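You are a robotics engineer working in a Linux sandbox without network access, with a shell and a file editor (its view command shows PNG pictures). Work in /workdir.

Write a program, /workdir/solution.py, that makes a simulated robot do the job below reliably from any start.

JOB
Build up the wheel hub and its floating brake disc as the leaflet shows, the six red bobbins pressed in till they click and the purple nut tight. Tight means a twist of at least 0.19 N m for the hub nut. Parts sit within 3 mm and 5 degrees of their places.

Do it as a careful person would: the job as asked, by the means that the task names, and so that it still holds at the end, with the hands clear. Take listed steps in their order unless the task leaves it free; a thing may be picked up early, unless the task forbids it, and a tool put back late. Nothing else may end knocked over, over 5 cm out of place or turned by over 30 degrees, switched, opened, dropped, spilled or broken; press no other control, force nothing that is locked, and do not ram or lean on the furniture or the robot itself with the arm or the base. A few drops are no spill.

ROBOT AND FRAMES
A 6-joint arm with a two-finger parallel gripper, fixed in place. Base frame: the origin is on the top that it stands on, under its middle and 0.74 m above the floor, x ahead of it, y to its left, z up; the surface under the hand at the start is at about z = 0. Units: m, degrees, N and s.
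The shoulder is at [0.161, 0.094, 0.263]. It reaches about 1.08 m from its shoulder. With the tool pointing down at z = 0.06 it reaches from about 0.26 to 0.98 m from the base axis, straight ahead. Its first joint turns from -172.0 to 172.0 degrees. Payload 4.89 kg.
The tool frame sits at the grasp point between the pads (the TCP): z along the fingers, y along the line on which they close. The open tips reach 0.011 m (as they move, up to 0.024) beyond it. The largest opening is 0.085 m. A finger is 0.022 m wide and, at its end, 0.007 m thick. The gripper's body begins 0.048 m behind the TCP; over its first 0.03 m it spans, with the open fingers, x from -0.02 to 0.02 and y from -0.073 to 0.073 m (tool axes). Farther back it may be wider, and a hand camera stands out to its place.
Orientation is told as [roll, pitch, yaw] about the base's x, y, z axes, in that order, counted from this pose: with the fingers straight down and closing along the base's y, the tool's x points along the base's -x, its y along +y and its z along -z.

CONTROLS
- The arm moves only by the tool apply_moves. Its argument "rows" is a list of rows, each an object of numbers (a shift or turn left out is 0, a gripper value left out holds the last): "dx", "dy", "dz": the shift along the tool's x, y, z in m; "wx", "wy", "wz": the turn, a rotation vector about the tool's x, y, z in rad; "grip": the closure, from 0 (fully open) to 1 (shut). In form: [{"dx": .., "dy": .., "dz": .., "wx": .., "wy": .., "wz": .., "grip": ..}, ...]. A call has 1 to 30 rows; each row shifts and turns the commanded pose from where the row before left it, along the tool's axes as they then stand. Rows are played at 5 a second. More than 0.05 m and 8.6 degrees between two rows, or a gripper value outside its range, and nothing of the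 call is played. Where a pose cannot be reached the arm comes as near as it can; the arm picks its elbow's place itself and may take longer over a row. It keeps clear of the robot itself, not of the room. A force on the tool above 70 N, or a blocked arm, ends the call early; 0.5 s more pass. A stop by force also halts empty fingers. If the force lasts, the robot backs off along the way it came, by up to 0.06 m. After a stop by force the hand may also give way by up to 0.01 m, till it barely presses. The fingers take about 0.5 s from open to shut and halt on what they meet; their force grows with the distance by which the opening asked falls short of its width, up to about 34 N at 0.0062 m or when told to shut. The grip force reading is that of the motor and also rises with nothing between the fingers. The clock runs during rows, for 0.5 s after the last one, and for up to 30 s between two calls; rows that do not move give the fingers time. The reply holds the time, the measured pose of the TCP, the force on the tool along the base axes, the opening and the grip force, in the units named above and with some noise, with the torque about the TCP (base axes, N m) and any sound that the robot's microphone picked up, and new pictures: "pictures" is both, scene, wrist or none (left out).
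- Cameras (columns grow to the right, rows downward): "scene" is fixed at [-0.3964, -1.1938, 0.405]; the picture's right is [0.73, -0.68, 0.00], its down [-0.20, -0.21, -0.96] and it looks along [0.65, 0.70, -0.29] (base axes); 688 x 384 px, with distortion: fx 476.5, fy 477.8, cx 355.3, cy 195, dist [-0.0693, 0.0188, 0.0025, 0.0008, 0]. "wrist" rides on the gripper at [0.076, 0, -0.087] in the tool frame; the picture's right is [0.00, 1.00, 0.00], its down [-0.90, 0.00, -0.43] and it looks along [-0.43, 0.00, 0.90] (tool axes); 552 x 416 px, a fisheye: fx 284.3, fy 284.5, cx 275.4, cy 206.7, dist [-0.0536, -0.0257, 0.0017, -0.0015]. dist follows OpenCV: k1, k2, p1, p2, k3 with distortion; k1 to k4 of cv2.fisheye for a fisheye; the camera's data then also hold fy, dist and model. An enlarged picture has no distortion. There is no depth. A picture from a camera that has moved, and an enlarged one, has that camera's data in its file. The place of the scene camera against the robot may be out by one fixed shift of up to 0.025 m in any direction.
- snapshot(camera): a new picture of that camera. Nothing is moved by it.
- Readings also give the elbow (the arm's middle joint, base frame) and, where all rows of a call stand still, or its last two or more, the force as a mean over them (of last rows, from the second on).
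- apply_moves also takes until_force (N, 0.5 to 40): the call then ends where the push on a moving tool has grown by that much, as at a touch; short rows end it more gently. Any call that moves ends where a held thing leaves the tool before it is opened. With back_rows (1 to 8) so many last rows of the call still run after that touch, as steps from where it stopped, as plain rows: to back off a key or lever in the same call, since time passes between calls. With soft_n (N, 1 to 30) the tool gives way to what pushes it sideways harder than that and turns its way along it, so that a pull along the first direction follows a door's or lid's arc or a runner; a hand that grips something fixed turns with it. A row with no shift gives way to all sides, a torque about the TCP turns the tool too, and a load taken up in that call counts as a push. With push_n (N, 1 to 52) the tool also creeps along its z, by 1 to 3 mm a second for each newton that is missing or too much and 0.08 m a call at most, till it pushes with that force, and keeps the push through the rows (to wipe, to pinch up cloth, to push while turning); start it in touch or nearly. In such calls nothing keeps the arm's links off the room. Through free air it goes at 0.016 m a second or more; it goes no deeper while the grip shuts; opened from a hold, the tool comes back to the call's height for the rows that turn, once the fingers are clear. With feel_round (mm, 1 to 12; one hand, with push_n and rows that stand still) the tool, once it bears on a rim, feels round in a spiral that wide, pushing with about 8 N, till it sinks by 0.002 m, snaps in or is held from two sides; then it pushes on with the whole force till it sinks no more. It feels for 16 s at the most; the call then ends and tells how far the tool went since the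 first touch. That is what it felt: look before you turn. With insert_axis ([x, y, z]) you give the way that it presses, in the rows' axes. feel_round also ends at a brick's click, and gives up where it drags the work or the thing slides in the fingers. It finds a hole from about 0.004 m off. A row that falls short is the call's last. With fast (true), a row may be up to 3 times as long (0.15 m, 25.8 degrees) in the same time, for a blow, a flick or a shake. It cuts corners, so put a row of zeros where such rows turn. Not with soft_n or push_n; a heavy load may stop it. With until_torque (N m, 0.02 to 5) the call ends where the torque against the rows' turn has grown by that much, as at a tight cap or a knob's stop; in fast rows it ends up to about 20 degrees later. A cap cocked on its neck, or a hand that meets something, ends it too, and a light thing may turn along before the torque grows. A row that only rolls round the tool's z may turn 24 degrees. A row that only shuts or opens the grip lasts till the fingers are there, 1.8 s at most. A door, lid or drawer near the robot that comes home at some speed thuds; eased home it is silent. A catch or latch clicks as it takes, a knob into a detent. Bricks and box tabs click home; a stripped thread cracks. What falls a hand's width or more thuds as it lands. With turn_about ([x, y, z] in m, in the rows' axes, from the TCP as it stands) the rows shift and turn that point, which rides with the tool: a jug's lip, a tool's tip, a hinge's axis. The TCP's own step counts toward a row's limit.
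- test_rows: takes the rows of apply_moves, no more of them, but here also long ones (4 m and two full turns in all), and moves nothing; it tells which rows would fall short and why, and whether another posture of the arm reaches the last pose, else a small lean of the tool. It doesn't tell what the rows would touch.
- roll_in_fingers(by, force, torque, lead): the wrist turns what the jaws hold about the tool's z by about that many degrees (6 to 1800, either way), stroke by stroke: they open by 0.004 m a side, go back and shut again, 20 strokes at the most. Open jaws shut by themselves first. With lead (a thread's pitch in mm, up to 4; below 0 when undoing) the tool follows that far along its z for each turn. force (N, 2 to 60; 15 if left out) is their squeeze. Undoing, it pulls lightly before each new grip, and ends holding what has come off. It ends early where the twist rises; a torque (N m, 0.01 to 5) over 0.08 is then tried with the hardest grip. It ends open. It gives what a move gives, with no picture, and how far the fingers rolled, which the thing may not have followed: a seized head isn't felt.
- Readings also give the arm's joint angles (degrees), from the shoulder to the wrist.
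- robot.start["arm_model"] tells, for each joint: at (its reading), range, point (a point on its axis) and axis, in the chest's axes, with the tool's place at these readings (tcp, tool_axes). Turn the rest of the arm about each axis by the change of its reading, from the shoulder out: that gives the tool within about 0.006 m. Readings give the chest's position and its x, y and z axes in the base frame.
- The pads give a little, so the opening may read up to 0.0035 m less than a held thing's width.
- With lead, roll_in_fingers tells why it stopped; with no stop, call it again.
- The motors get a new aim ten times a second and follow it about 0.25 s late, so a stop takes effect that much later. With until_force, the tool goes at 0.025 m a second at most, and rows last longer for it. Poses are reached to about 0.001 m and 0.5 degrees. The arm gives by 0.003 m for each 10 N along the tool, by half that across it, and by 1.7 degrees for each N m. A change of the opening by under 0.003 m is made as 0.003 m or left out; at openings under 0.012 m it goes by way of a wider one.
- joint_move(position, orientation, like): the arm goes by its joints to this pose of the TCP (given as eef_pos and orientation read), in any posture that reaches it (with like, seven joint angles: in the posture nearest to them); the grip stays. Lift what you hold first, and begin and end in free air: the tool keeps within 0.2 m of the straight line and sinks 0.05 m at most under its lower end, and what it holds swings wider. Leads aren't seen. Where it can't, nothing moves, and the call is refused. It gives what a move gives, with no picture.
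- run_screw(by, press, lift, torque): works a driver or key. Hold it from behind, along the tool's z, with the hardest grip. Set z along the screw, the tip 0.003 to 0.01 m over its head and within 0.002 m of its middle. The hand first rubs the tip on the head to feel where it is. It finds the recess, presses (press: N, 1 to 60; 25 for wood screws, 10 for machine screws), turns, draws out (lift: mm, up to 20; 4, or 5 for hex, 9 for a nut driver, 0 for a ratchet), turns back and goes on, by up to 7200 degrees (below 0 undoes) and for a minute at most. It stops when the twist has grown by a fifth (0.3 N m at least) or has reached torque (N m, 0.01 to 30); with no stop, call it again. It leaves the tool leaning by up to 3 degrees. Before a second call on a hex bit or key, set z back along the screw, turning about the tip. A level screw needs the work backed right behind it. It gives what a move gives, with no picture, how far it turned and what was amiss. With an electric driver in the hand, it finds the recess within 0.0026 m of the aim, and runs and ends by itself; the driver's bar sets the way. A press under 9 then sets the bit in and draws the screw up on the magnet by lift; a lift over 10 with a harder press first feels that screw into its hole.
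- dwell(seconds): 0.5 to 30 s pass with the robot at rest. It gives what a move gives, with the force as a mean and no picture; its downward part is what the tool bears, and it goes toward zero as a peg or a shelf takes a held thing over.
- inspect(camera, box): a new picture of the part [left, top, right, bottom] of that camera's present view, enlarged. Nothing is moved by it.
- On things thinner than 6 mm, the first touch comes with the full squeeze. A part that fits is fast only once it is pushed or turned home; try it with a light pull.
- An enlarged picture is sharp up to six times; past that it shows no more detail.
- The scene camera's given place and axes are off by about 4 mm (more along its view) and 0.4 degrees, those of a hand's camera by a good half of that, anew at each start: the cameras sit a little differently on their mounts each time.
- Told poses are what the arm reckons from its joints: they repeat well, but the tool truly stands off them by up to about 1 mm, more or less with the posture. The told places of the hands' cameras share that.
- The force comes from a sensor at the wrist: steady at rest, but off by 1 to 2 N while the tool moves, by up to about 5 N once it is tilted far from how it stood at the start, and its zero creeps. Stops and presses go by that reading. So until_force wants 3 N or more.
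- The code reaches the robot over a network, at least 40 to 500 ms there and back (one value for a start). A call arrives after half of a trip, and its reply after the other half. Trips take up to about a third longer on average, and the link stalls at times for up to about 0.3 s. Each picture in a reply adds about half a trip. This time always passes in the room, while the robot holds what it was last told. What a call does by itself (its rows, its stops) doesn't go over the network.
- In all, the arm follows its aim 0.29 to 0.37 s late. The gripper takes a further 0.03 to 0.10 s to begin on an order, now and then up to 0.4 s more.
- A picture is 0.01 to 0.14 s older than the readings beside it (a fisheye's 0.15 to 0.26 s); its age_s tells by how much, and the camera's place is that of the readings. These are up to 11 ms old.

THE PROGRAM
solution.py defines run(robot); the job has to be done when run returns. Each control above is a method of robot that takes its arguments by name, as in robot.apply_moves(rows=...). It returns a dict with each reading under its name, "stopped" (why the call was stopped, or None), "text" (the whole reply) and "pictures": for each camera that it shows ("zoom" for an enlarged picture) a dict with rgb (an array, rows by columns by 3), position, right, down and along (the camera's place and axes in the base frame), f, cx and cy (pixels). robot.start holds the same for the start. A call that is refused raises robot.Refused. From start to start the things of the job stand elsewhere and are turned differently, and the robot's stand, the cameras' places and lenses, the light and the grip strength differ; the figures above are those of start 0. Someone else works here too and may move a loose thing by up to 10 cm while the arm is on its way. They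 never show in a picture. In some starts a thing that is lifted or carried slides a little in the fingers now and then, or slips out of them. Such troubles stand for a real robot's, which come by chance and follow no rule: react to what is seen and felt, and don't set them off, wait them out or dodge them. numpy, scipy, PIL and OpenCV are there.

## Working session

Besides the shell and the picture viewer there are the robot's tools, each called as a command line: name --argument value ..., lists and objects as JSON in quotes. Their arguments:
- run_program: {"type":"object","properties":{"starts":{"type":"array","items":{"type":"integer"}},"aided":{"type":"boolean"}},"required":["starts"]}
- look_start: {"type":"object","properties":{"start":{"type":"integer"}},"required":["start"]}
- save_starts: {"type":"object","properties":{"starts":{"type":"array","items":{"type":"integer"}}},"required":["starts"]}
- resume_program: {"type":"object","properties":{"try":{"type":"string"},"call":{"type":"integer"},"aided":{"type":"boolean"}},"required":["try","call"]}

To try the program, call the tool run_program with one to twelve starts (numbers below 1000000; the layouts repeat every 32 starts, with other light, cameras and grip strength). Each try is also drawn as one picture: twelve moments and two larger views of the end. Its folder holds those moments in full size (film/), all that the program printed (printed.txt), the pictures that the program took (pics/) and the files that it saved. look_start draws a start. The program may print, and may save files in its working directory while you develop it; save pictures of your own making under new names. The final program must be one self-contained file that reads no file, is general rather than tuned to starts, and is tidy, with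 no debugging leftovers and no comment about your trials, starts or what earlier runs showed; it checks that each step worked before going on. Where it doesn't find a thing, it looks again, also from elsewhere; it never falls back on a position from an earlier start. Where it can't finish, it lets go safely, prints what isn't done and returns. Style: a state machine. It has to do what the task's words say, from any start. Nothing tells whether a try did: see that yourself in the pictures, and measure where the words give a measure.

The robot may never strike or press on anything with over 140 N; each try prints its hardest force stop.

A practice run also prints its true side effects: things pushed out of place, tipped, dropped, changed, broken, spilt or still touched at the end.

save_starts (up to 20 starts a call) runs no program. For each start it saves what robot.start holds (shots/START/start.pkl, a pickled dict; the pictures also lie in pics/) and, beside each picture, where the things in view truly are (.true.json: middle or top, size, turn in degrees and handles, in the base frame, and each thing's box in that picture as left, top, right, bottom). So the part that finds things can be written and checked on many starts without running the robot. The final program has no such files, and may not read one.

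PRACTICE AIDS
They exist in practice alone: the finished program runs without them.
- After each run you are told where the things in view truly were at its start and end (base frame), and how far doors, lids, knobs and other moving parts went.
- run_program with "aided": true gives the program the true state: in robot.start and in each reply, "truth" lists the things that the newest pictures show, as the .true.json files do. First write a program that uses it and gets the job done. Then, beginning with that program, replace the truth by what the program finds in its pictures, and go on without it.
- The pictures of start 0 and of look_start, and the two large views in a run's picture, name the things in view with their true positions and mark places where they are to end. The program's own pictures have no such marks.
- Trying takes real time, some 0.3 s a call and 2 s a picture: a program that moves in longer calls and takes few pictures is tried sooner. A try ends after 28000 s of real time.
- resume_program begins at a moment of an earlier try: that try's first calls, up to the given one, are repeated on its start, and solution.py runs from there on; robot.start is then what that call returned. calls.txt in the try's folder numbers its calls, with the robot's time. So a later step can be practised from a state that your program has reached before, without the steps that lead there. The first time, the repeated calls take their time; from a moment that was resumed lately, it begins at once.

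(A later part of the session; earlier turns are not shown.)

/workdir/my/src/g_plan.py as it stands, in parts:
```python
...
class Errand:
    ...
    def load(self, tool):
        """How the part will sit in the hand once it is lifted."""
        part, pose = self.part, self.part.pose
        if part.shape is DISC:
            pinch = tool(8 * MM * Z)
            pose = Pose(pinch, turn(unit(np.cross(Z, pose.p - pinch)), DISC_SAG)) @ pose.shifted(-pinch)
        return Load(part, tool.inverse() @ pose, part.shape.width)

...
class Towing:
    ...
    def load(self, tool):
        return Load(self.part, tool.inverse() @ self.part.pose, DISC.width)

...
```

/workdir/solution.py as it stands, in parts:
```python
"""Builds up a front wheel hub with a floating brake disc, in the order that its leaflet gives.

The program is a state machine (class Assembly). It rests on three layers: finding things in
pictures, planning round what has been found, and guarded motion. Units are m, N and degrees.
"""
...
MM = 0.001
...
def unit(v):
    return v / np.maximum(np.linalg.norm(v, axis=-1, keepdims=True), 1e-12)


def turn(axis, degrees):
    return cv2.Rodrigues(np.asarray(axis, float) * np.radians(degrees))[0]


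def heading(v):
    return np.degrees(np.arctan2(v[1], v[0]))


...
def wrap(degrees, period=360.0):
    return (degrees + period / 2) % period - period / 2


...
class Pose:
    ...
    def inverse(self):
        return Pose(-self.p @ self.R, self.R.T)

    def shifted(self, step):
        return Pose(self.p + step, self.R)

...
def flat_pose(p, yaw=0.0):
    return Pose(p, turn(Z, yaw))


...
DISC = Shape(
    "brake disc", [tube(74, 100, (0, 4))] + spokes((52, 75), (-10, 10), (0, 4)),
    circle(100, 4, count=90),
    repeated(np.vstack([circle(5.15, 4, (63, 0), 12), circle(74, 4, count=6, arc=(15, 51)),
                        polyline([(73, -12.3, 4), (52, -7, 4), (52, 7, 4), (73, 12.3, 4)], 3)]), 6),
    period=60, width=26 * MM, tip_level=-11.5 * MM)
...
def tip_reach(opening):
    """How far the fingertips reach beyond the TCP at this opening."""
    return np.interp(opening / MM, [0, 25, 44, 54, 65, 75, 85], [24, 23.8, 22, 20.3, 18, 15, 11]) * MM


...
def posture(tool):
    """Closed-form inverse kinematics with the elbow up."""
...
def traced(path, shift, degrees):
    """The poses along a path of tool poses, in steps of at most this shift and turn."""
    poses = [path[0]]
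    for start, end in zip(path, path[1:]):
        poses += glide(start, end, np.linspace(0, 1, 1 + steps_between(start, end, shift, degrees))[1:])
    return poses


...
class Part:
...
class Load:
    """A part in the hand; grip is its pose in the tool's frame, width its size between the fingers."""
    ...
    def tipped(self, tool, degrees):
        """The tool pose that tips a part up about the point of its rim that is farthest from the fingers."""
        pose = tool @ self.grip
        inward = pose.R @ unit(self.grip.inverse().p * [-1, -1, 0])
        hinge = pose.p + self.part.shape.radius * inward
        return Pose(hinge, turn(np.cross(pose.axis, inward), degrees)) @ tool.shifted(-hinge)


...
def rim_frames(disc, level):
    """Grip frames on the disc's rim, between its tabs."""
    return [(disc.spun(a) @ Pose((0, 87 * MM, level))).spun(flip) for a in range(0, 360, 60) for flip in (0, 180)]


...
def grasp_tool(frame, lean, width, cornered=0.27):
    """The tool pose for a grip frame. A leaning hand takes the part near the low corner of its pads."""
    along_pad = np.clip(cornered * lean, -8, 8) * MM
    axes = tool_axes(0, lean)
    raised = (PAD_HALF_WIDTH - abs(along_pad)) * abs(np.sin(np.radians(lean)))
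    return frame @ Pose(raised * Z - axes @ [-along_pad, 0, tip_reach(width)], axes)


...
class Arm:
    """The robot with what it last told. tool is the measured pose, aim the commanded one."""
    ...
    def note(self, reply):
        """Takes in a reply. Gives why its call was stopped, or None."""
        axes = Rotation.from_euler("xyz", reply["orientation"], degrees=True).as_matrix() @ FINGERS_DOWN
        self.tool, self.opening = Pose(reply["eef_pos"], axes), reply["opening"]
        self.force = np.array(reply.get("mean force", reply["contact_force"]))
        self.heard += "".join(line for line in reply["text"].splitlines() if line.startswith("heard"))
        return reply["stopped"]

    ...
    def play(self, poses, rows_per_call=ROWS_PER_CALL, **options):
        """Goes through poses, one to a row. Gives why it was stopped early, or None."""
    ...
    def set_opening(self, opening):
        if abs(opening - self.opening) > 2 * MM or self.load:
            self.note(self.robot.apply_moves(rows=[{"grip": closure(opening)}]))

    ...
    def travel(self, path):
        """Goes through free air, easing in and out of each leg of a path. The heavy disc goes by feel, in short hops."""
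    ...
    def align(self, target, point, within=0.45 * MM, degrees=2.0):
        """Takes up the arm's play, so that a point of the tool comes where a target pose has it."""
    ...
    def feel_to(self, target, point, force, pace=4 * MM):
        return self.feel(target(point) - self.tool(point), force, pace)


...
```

```bash
cd /workdir && grep -v "^   leaflet\|^   bobb\[" runs/031_start12/dev.txt | cut -c1-170; python3 - <<'E'
import sys; sys.path.insert(0,'my')
import pickle,numpy as np
L=pickle.load(open('runs/031_start12/log.pkl','rb')); held=False
for n,(name,kw,r) in enumerate(L):
    if name!='apply_moves': continue
    g=kw['rows'][0].get('grip')
    if g==1: held=True
    if held: print(n,r['time'],len(kw['rows']),r['eef_pos'],r['orientation'],r['contact_force'],r['moment'],r['opening'],(r['stopped'] or '')[:30])
    if held and (r['opening']<.01 or (g is not None and g<1)): held=False; print()
E
```

```text
#0 0s recover 
#1 354s survey 
#20 378s take_stock 
#20 378s search 
   rec brak (459.8,-43.4,-0.8)y10.0t0.2 d=[-3.0,7.6,-22.3] a=0.2 s=1.00 err=[-1.2,-1.4,-0.8]
#27 402s examine brake disc
   rec brak (459.8,-43.5,-1.0)y10.0t0.3 d=[-0.0,-0.1,-0.2] a=0.3 s=0.94 err=[-1.2,-1.5,-1.0]
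#33 411s approach brake disc
   tow lean 0 yaw -50 open 40 cost 0
   ref brak (459.9,-43.5,-1.0)y9.9t0.0 d=[0.1,-0.0,0.0] a=0.0 s=0.78 err=[-1.1,-1.5,-1.0]
      #44 p=[0.3787, -0.099, 0.0709] F=[0.4, -0.9, -0.7] M=[0.1, 0.09, 0.0] stopped in row 4: the held thing left the tool; the commanded pose is 
Hitch in pick: the brake disc slipped out of the fingers
#45 434s recover brake disc
#46 438s survey brake disc
#65 466s take_stock brake disc
   brak[446,-62,22] bobb[137,-661,0] bobb[43,-609,0] bobb[189,-565,0] bobb[395,-545,0] bobb[361,-301,0] bobb[421,-201,0] toot[3,-540,0] bear[116,-744,0] bear[434,-914,0] 
#65 466s examine brake disc
   rec brak (446.6,-47.2,-0.6)y9.8t0.1 d=[0.3,14.9,-22.2] a=0.1 s=1.00 err=[-1.4,-1.2,-0.6]
#71 489s approach brake disc
   tow lean 0 yaw -170 open 40 cost 0
   ref brak (447.1,-47.0,-0.6)y9.8t0.0 d=[0.5,0.2,0.0] a=0.0 s=0.95 err=[-0.9,-1.0,-0.6]
      #79 p=[0.4444, -0.1488, 0.0696] F=[0.2, -0.8, 1.9] M=[0.16, 0.05, 0.01] stopped in row 4: the held thing left the tool; the commanded pose is 
Hitch in pick: the brake disc slipped out of the fingers
#80 506s recover brake disc
#81 510s survey brake disc
#100 534s take_stock brake disc
#100 534s search brake disc
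   rec brak (436.5,-71.2,-0.7)y9.7t0.2 d=[-4.3,5.8,-22.3] a=0.2 s=0.98 err=[-0.5,-1.2,-0.7]
#106 558s examine brake disc
   rec brak (436.4,-71.3,-0.8)y9.7t0.2 d=[-0.0,-0.1,-0.1] a=0.2 s=1.00 err=[-0.5,-1.3,-0.8]
#112 566s approach brake disc
   tow lean 0 yaw -50 open 40 cost 0
   ref brak (436.6,-71.1,-0.8)y9.7t0.0 d=[0.2,0.2,0.0] a=0.0 s=0.78 err=[-0.4,-1.1,-0.8]
      #121 p=[0.359, -0.1263, 0.0687] F=[-0.1, -1.3, 0.8] M=[0.19, -0.02, -0.02] stopped in row 3: the held thing left the tool; the commanded pose is 
Hitch in pick: the brake disc slipped out of the fingers
#122 586s recover brake disc
#123 590s survey brake disc
#142 617s take_stock brake disc
#142 617s search brake disc
   rec brak (422.4,-78.3,-0.8)y9.5t0.2 d=[1.6,18.7,-22.3] a=0.2 s=1.00 err=[-0.6,-1.3,-0.8]
#149 641s examine brake disc
   rec brak (422.4,-78.3,-0.8)y9.5t0.2 d=[0.0,-0.1,-0.1] a=0.2 s=0.99 err=[-0.6,-1.3,-0.8]
#155 650s approach brake disc
   tow lean 0 yaw 10 open 35 cost 19
   ref brak (422.0,-78.2,-0.8)y9.6t0.0 d=[-0.4,0.2,0.0] a=0.0 s=0.78 err=[-1.0,-1.2,-0.8]
#164 667s prop brake disc
      #165 p=[0.4198, -0.1793, 0.0681] F=[0.2, -1.2, 1.1] M=[0.18, 0.05, 0.0] stopped in row 2: the held thing left the tool; the commanded pose is 
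Hitch in prop: the brake disc slipped out of the fingers
#166 669s recover brake disc
#167 673s survey brake disc
#187 702s take_stock brake disc
   brak[411,-106,22] bobb[43,-607,0] bobb[189,-563,0] bobb[395,-545,0] bobb[359,-301,0] bobb[137,-659,0] toot[4,-537,0] bear[436,-914,0] bear[117,-742,0] spac[272,-840,0]
#187 702s examine brake disc
   rec brak (409.8,-107.4,11.2)y10.3t6.9 d=[-1.6,-1.5,-10.4] a=6.9 s=1.00 err=[-1.1,-1.2,-0.9]
#193 726s approach brake disc
   fit lean 7 yaw -170 open 40 cost 0
   ref brak (410.2,-107.5,11.1)y10.3t6.9 d=[0.4,-0.1,-0.1] a=0.0 s=0.89 err=[-0.6,-1.3,-0.9]
#202 742s carry brake disc
      #204 p=[0.4266, -0.1923, 0.0841] F=[-0.3, -0.4, 0.7] M=[0.05, -0.05, -0.01] stopped in row 3: the held thing left the tool; the commanded pose is 
Hitch in carry: the brake disc slipped out of the fingers
#205 745s recover brake disc
#206 749s survey brake disc
#226 779s take_stock brake disc
   brak[412,-108,22] bobb[137,-661,0] bobb[43,-607,0] bobb[187,-565,0] bobb[395,-545,0] bobb[359,-301,0] toot[2,-537,0] bear[115,-743,0] bear[434,-914,0] spac[271,-841,0]
#226 779s examine brake disc
   rec brak (412.4,-108.4,11.2)y12.3t7.0 d=[0.0,-0.3,-10.4] a=7.0 s=0.99 err=[-1.4,-1.3,-0.8]
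#232 802s approach brake disc
   fit lean 7 yaw -168 open 40 cost 0
   ref brak (412.8,-108.4,11.1)y12.3t7.0 d=[0.4,0.0,-0.1] a=0.0 s=0.93 err=[-1.1,-1.2,-0.9]
#240 815s carry brake disc
   ref brak (278.1,-461.2,121.9)y-269.8t0.3 d=[-0.9,0.2,0.2] a=0.3 s=0.90 err=[-1.9,-0.2,-0.1]
#251 838s lower brake disc
   ref brak (277.9,-460.7,52.1)y-269.7t0.3 d=[0.3,0.0,0.1] a=0.1 s=0.95 err=[-1.0,-0.7,-0.9]
   sight [0.06 0.75 0.  ]
      #264 p=[0.3659, -0.4602, 0.0524] F=[-0.7, 0.1, -1.6] M=[0.06, -0.41, 0.03] stopped in row 14: the force on the tool changed by as much as was ask
   left at (278.3,-460.1,40.9)y-269.7t0.4 goal (278.8,-461.0,40.6)y-269.9t0.0
#266 862s examine brake disc
   rec brak (278.7,-460.4,40.2)y-269.7t0.2 d=[0.4,-0.4,-0.7] a=0.2 s=0.96 err=[-1.3,-0.4,-0.8]
Not finished: the brake disc slipped out of the fingers. Not fitted: bobbin, bobbin, bobbin, bobbin, bobbin, bobbin, toothed ring, bearing, spacer, bearing, nut.
42 427.6 1 [0.3928, -0.0991, 0.0247] [-0.3, -0.1, -50.1] [-0.7, -0.2, 2.7] [0.27, 0.13, 0.03] 0.0244 
43 430.3 6 [0.4005, -0.0916, 0.0702] [-14.3, -0.1, -50.0] [-0.2, -1.4, -3.9] [0.07, 0.06, -0.03] 0.0244 
44 432.0 6 [0.3787, -0.099, 0.0709] [-14.5, -0.2, -50.1] [0.4, -0.9, -0.7] [0.1, 0.09, 0.0] 0.0 stopped in row 4: the held thi

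77 500.0 1 [0.4618, -0.1332, 0.0245] [0.0, 0.1, -170.1] [-0.8, -0.2, 0.8] [0.12, -0.11, 0.0] 0.0244 
78 502.6 6 [0.46, -0.1226, 0.069] [13.9, 0.0, -170.2] [-0.1, -1.0, -2.1] [0.18, -0.02, 0.03] 0.0244 
79 504.5 6 [0.4444, -0.1488, 0.0696] [13.9, 0.0, -170.2] [0.2, -0.8, 1.9] [0.16, 0.05, 0.01] 0.0 stopped in row 4: the held thi

119 580.0 1 [0.3697, -0.1264, 0.0249] [0.2, -0.2, -50.4] [-1.3, 0.0, 4.6] [0.21, 0.05, 0.1] 0.0244 
120 582.6 6 [0.3786, -0.1195, 0.0685] [-13.9, -0.4, -50.2] [-0.7, -1.3, -2.9] [0.08, -0.04, 0.02] 0.0244 
121 583.9 6 [0.359, -0.1263, 0.0687] [-13.6, -0.4, -50.2] [-0.1, -1.3, 0.8] [0.19, -0.02, -0.02] 0.0 stopped in row 3: the held thi

161 660.7 1 [0.4367, -0.1643, 0.0242] [0.2, 0.1, 9.3] [-1.1, -0.1, 1.6] [0.1, -0.03, 0.07] 0.0244 
162 663.3 6 [0.4352, -0.1533, 0.0673] [-13.7, -0.2, 9.4] [-0.4, -0.3, -2.1] [0.16, -0.09, 0.02] 0.0244 
163 665.6 6 [0.4195, -0.179, 0.068] [-13.7, -0.1, 9.3] [0.1, -0.2, -0.8] [0.14, 0.02, -0.03] 0.0244 
164 666.6 2 [0.4195, -0.1789, 0.068] [-13.7, -0.1, 9.4] [0.2, -0.8, -0.7] [0.06, 0.0, -0.02] 0.0244 
165 667.6 23 [0.4198, -0.1793, 0.0681] [-13.7, -0.2, 9.4] [0.2, -1.2, 1.1] [0.18, 0.05, 0.0] 0.0 stopped in row 2: the held thi

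200 737.7 1 [0.4272, -0.1918, 0.0304] [4.8, -5.3, -169.9] [-0.5, -0.8, 4.2] [0.18, -0.08, -0.08] 0.0244 
201 739.8 6 [0.4262, -0.1921, 0.0503] [1.2, -5.4, -169.5] [-0.2, -0.6, -4.1] [-0.31, -0.11, 0.0] 0.0244 
202 741.7 5 [0.4267, -0.1916, 0.0652] [1.3, -5.4, -169.5] [-0.7, -1.9, -3.9] [-0.13, -0.19, -0.02] 0.0244 
204 743.2 6 [0.4266, -0.1923, 0.0841] [0.9, -5.4, -169.4] [-0.3, -0.4, 0.7] [0.05, -0.05, -0.01] 0.0 stopped in row 3: the held thi

238 811.3 1 [0.4317, -0.1915, 0.0301] [4.7, -5.2, -168.4] [-0.4, -0.7, 1.0] [0.09, -0.07, -0.01] 0.0241 
239 813.4 6 [0.4311, -0.1923, 0.0509] [1.1, -5.2, -168.1] [-0.3, -0.9, -3.7] [-0.26, -0.14, -0.01] 0.0244 
240 815.2 5 [0.4314, -0.1921, 0.0659] [1.1, -5.2, -168.1] [-1.0, -1.0, -3.8] [-0.25, -0.24, 0.0] 0.0244 
242 819.4 6 [0.4316, -0.1922, 0.1474] [1.1, -5.2, -168.1] [-0.2, -0.7, -3.9] [-0.29, -0.13, 0.0] 0.0244 
243 820.9 3 [0.4317, -0.1925, 0.1617] [1.1, -5.2, -168.1] [-0.2, -0.8, -4.7] [-0.29, -0.13, 0.0] 0.0244 
244 823.5 6 [0.421, -0.2341, 0.1607] [0.4, -4.5, -156.0] [0.0, 0.2, -3.5] [-0.39, -0.18, 0.02] 0.0244 
245 827.9 6 [0.3986, -0.3269, 0.1588] [-1.2, -2.8, -128.9] [0.1, 0.2, -3.2] [-0.28, -0.3, 0.01] 0.0244 
246 832.4 6 [0.3757, -0.4195, 0.1569] [-3.0, -1.2, -102.3] [-0.4, 0.2, -3.9] [-0.11, -0.45, 0.0] 0.0244 
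247 834.9 6 [0.3649, -0.461, 0.1558] [-3.6, -0.4, -90.2] [0.0, -0.6, -3.3] [0.09, -0.41, 0.0] 0.0244 
248 835.8 1 [0.3651, -0.4609, 0.1559] [-3.7, -0.4, -90.2] [-0.3, -0.6, -3.5] [0.08, -0.45, 0.0] 0.0244 
249 837.9 6 [0.3659, -0.4613, 0.1336] [-3.7, -0.3, -89.7] [-0.5, -0.1, -3.7] [0.01, -0.47, 0.02] 0.0244 
252 839.5 3 [0.3659, -0.4613, 0.1321] [-3.7, -0.3, -89.7] [-0.8, 0.4, -3.1] [-0.07, -0.53, 0.03] 0.0244 
253 844.3 21 [0.3655, -0.4608, 0.0637] [-3.7, -0.3, -89.7] [0.0, 0.2, -2.6] [-0.04, -0.41, 0.03] 0.0244 
256 846.1 3 [0.3657, -0.4608, 0.0633] [-3.7, -0.3, -89.7] [0.0, 0.0, -2.8] [-0.01, -0.43, 0.03] 0.0244 
257 847.4 3 [0.3667, -0.46, 0.0633] [-3.7, -0.3, -89.7] [0.0, -0.3, -3.1] [0.03, -0.42, 0.03] 0.0244 
258 849.0 5 [0.3674, -0.46, 0.0584] [-3.7, -0.3, -89.7] [-0.2, -0.9, -3.6] [0.12, -0.44, 0.02] 0.0244 
259 850.3 3 [0.3659, -0.4602, 0.0581] [-3.7, -0.3, -89.7] [0.2, -0.5, -3.3] [0.06, -0.38, 0.01] 0.0244 
260 851.5 3 [0.3659, -0.4602, 0.058] [-3.7, -0.3, -89.7] [0.1, -0.3, -3.3] [0.04, -0.39, 0.01] 0.0244 
261 852.8 3 [0.3669, -0.4609, 0.0583] [-3.7, -0.3, -89.7] [-0.2, -1.4, -3.8] [0.19, -0.42, -0.01] 0.0244 
262 854.0 3 [0.3666, -0.4603, 0.058] [-3.7, -0.3, -89.7] [0.0, -0.7, -3.6] [0.09, -0.4, 0.0] 0.0244 
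263 855.5 4 [0.3666, -0.4603, 0.058] [-3.7, -0.3, -89.7] [0.0, -0.6, -3.6] [0.08, -0.4, 0.01] 0.0244 
264 859.1 14 [0.3659, -0.4602, 0.0524] [-3.8, -0.2, -89.7] [-0.7, 0.1, -1.6] [0.06, -0.41, 0.03] 0.0244 stopped in row 14: the force o
265 860.2 1 [0.3659, -0.4602, 0.0524] [-3.8, -0.2, -89.7] [-0.9, 0.3, 1.0] [-0.04, -0.13, 0.01] 0.0348 
```

```bash
cd /workdir && cat > my/t_tow.py <<'E'

def run(robot):
    s = dict(robot.dwell(seconds=0.5)); s['pictures'] = robot.snapshot(camera='wrist')['pictures']; robot.start = s
    arm = Arm(robot); out = []
    def truth():
        t = [x for x in robot.snapshot(camera='scene')['truth'] + robot.snapshot(camera='wrist')['truth'] if 'floating' in x['name']][0]
        return np.array(t['centre']), t['yaw'], t['tilt']
    def rep(tag):
        c, y, t = truth(); out.append(f"{tag}: o={arm.opening*1000:.0f} {(c*1000).round().astype(int).tolist()} y{y:.0f} t{t:.0f}")
    def trial(tag, tilt, off, far, flat=0, level=0.5, side=220):
        c, y, t = truth()
        arm.travel([arm.aim.shifted(0.05 * Z)]); arm.set_opening(0.04)
        disc = flat_pose([*c[:2], 0], y)
        tools = [grasp_tool(f, 0, DISC.width) for f in rim_frames(disc, level * MM)]
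        tool = min(tools, key=lambda q: abs(wrap(heading(q.p - disc.p) - side)) + 0.05 * abs(posture(q).yaw - posture(arm.aim).yaw))
        tip = tip_reach(DISC.width) * Z
        arm.travel([tool.shifted(0.04 * Z)]); arm.align(tool.shifted(.02 * Z), tip, 1 * MM); arm.feel_to(tool, tip, 5); arm.align(tool, tip, .5 * MM); arm.set_opening(0)
        load = Load(Part(DISC, disc), arm.tool.inverse() @ disc, DISC.width); o = unit((tool.p - disc.p) * [1, 1, 0])
        def go(p):
            for q in np.array_split(np.array(traced([arm.aim, p], 4 * MM, 1.5)[1:], object), 1):
                return arm.play(list(q), until_force=11)
        rep(tag + f' side{heading(o):.0f}')
        if flat: go(arm.aim.shifted(flat * turn(Z, off) @ o)); rep('flat'); go(arm.aim.shifted(-flat * turn(Z, off) @ o)); rep('back')
        a = arm.aim; st = go(load.tipped(a, tilt)); arm.note(robot.dwell(seconds=4)); rep('up')
        if not st: st = go(arm.aim.shifted(far * turn(Z, off) @ o)); rep('drawn')
        if not st: st = go(arm.aim.shifted(-far * turn(Z, off) @ o)); rep('back')
        if not st: go(a)
        arm.set_opening(0.04)
    trial('A', 14, 0, 0.06)
    trial('B', 10, 0, 0.06, side=100)
    trial('C', 10, 60, 0.03, flat=0.06, side=160)
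    trial('D', 10, 0, 0.06, level=1.5, side=160)
    print(' | '.join(out)); open('o.txt', 'w').write('\n'.join(out))
E
cat my/src/*.py my/t_tow.py > solution.py
```

```text
(no output)
```

resume_program --try "026_start12" --call 172 --aided true

```text
start 12: the program crashed; ended at 439 s after 75 calls; force stops 0; side effects: none; picture: runs/032_start12/film.png
truly, at the start (base frame, m): disc carrier middle [0.265, -0.687, 0.01], turned -57.0 degrees; floating brake disc middle [0.238, -0.167, 0.024], turned -110.0 degrees; toothed ring middle [0.004, -0.538, 0.005], turned 82.0 degrees; wheel bearing middle [0.437, -0.914, 0.005], turned -80.0 degrees; bearing spacer middle [0.274, -0.84, 0.008], turned -175.0 degrees; wheel bearing middle [0.118, -0.743, 0.005], turned -171.0 degrees; disc bobbin middle [0.194, -0.389, 0.01], turned -141.0 degrees; disc bobbin middle [0.19, -0.563, 0.01], turned 96.0 degrees; disc bobbin middle [0.188, -0.511, 0.01], turned 128.0 degrees; disc bobbin middle [0.396, -0.544, 0.01], turned -81.0 degrees; disc bobbin middle [0.045, -0.606, 0.01], turned -175.0 degrees; disc bobbin middle [0.208, -0.351, 0.01], turned 1.0 degrees; hub nut middle [0.087, -0.886, 0.006], turned 43.0 degrees; bobbin board middle [0.13, -0.46, 0.009], turned -90.0 degrees
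truly, at the end (base frame, m): disc carrier middle [0.28, -0.46, 0.046], turned -90.0 degrees; floating brake disc middle [0.421, -0.052, 0.002], turned -170.0 degrees; toothed ring middle [0.004, -0.538, 0.005], turned 82.0 degrees; wheel bearing middle [0.437, -0.914, 0.005], turned -80.0 degrees; bearing spacer middle [0.274, -0.84, 0.008], turned -175.0 degrees; wheel bearing middle [0.118, -0.743, 0.005], turned -171.0 degrees; disc bobbin middle [0.36, -0.3, 0.01], turned -140.0 degrees; disc bobbin middle [0.19, -0.563, 0.01], turned 96.0 degrees; disc bobbin middle [0.139, -0.66, 0.01], turned 127.0 degrees; disc bobbin middle [0.396, -0.544, 0.01], turned -81.0 degrees; disc bobbin middle [0.045, -0.606, 0.01], turned -175.0 degrees; disc bobbin middle [0.42, -0.201, 0.01], turned 3.0 degrees; hub nut middle [0.087, -0.886, 0.006], turned 43.0 degrees; disc rest middle [0.238, -0.167, 0.011], turned -118.0 degrees
Traceback (most recent call last):
  File "solution.py", line 1915, in run
    trial('D', 10, 0, 0.06, level=1.5, side=160)
    ~~~~~^^^^^^^^^^^^^^^^^^^^^^^^^^^^^^^^^^^^^^^
  File "solution.py", line 1895, in trial
    arm.travel([arm.aim.shifted(0.05 * Z)]); arm.set_opening(0.04)
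    ~~~~~~~~~~^^^^^^^^^^^^^^^^^^^^^^^^^^^^^
  File "solution.py", line 1407, in travel
    raise Hitch(f"the arm did not get through ({stopped or 'it fell short'})")
<run_path>.Hitch: the arm did not get through (it fell short)
```

```bash
cd /workdir && python3 - <<'E'
s=open('/workdir/my/t_tow.py').read()
a=s.index("    trial('A'"); b=s.index("    print(' | '")
s=s[:a]+'''    try:
        trial('A', 14, 0, 0.06)
        trial('B', 10, 0, 0.05, side=280)
        trial('C', 10, 60, 0.03, flat=0.05, side=220)
        trial('D', 10, 0, 0.05, level=1.5, side=220)
    except Exception as e: out.append(repr(e))
'''+s[b:]
open('/workdir/my/t_tow.py','w').write(s)
E
cat my/src/*.py my/t_tow.py > solution.py; ls runs | tail -3
```

```text
030_start12
031_start12
032_start12
```

resume_program --try "026_start12" --call 172 --aided true

```text
start 12: the program ran to its end; ended at 471 s after 97 calls; force stops 1, the hardest at 75 N; side effects: none; picture: runs/033_start12/film.png
truly, at the start (base frame, m): disc carrier middle [0.265, -0.687, 0.01], turned -57.0 degrees; floating brake disc middle [0.238, -0.167, 0.024], turned -110.0 degrees; toothed ring middle [0.004, -0.538, 0.005], turned 82.0 degrees; wheel bearing middle [0.437, -0.914, 0.005], turned -80.0 degrees; bearing spacer middle [0.274, -0.84, 0.008], turned -175.0 degrees; wheel bearing middle [0.118, -0.743, 0.005], turned -171.0 degrees; disc bobbin middle [0.194, -0.389, 0.01], turned -141.0 degrees; disc bobbin middle [0.19, -0.563, 0.01], turned 96.0 degrees; disc bobbin middle [0.188, -0.511, 0.01], turned 128.0 degrees; disc bobbin middle [0.396, -0.544, 0.01], turned -81.0 degrees; disc bobbin middle [0.045, -0.606, 0.01], turned -175.0 degrees; disc bobbin middle [0.208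, -0.351, 0.01], turned 1.0 degrees; hub nut middle [0.087, -0.886, 0.006], turned 43.0 degrees; bobbin board middle [0.13, -0.46, 0.009], turned -90.0 degrees
truly, at the end (base frame, m): disc carrier middle [0.28, -0.46, 0.046], turned -90.0 degrees; floating brake disc middle [0.424, -0.071, 0.002], turned -171.0 degrees; toothed ring middle [0.004, -0.538, 0.005], turned 82.0 degrees; wheel bearing middle [0.437, -0.914, 0.005], turned -80.0 degrees; bearing spacer middle [0.274, -0.84, 0.008], turned -175.0 degrees; wheel bearing middle [0.118, -0.743, 0.005], turned -171.0 degrees; disc bobbin middle [0.36, -0.3, 0.01], turned -140.0 degrees; disc bobbin middle [0.19, -0.563, 0.01], turned 96.0 degrees; disc bobbin middle [0.139, -0.66, 0.01], turned 127.0 degrees; disc bobbin middle [0.396, -0.544, 0.01], turned -81.0 degrees; disc bobbin middle [0.045, -0.606, 0.01], turned -175.0 degrees; disc bobbin middle [0.42, -0.208, 0.01], turned 5.0 degrees; hub nut middle [0.087, -0.886, 0.006], turned 43.0 degrees; disc rest middle [0.237, -0.168, 0.011], turned -118.0 degrees; leaflet middle [0.525, -0.491, 0.133], turned -90.0 degrees; bobbin board middle [0.13, -0.46, 0.009], turned -90.0 degrees
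A side-140: o=24 [460, -42, 2] y-170 t0 | up: o=24 [463, -40, 26] y-171 t14 | drawn: o=0 [432, -65, 2] y-170 t0 | B side-80: o=24 [432, -66, 2] y-170 t0 | up: o=24 [432, -63, 19] y-170 t10 | drawn: o=0 [437, -88, 2] y-170 t0 | C side-140: o=24 [437, -88, 2] y-170 t0 | flat: o=24 [439, -103, 2] y-170 t0 | back: o=24 [431, -55, 2] y-170 t0 | up: o=24 [432, -53, 19] y-170 t10 | drawn: o=24 [437, -82, 19] y-170 t10 | back: o=0 [429, -68, 2] y-170 t0 | D side-140: o=0 [428, -67, 2] y-171 t0 | up: o=0 [428, -67, 2] y-171 t0 | drawn: o=0 [428, -67, 2] y-171 t0 | back: o=0 [428, -67, 2] y-171 t0
```

```bash
cd /workdir; ls; wc -l my/src/*.py; ls runs | tail -20; cat my/build.py
```

```text
my
pics
runs
shots
solution.py
start0
  116 my/src/a_geometry.py
  184 my/src/b_shapes.py
  107 my/src/c_robot.py
  326 my/src/d_vision.py
  153 my/src/e_find.py
  419 my/src/g_plan.py
  127 my/src/h_arm.py
  451 my/src/i_assembly.py
 1883 total
023_start25
023_start26
023_start3
023_start31
023_start9
024_start26
025_start26
026_start0
026_start12
026_start14
026_start22
026_start24
026_start7
027_start12
028_start12
029_start12
030_start12
031_start12
032_start12
033_start12
import glob,sys
"""build.py [final | resume RUN CALL [state [stop]]]"""
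code=''.join(open(f).read() for f in sorted(glob.glob('/workdir/my/src/*.py')))
if sys.argv[1:]!=['final']: code+=open('/workdir/my/rec.py').read()
if sys.argv[1:2]==['resume']:
    from replay import *
    m=replay(sys.argv[2],int(sys.argv[3]))
    g={}; exec(open('/workdir/my/rec.py').read().split('def _pack')[1].split('def _unpack')[0].join(['def _pack','']),g)
    R=dict(bench=g['_pack'](m.A.bench),mount=m.A.arm.mount.tolist(),state=(sys.argv[4:5] or ['recover'])[0],stop=int((sys.argv[5:6] or [0])[0]))
    code=code.replace('_RESUME = None','_RESUME = '+repr(R)); print(len(m.A.bench.fitted()),'fitted')
open('/workdir/solution.py','w').write(code); compile(code,'solution.py','exec'); print(len(code.splitlines()),'lines')
```

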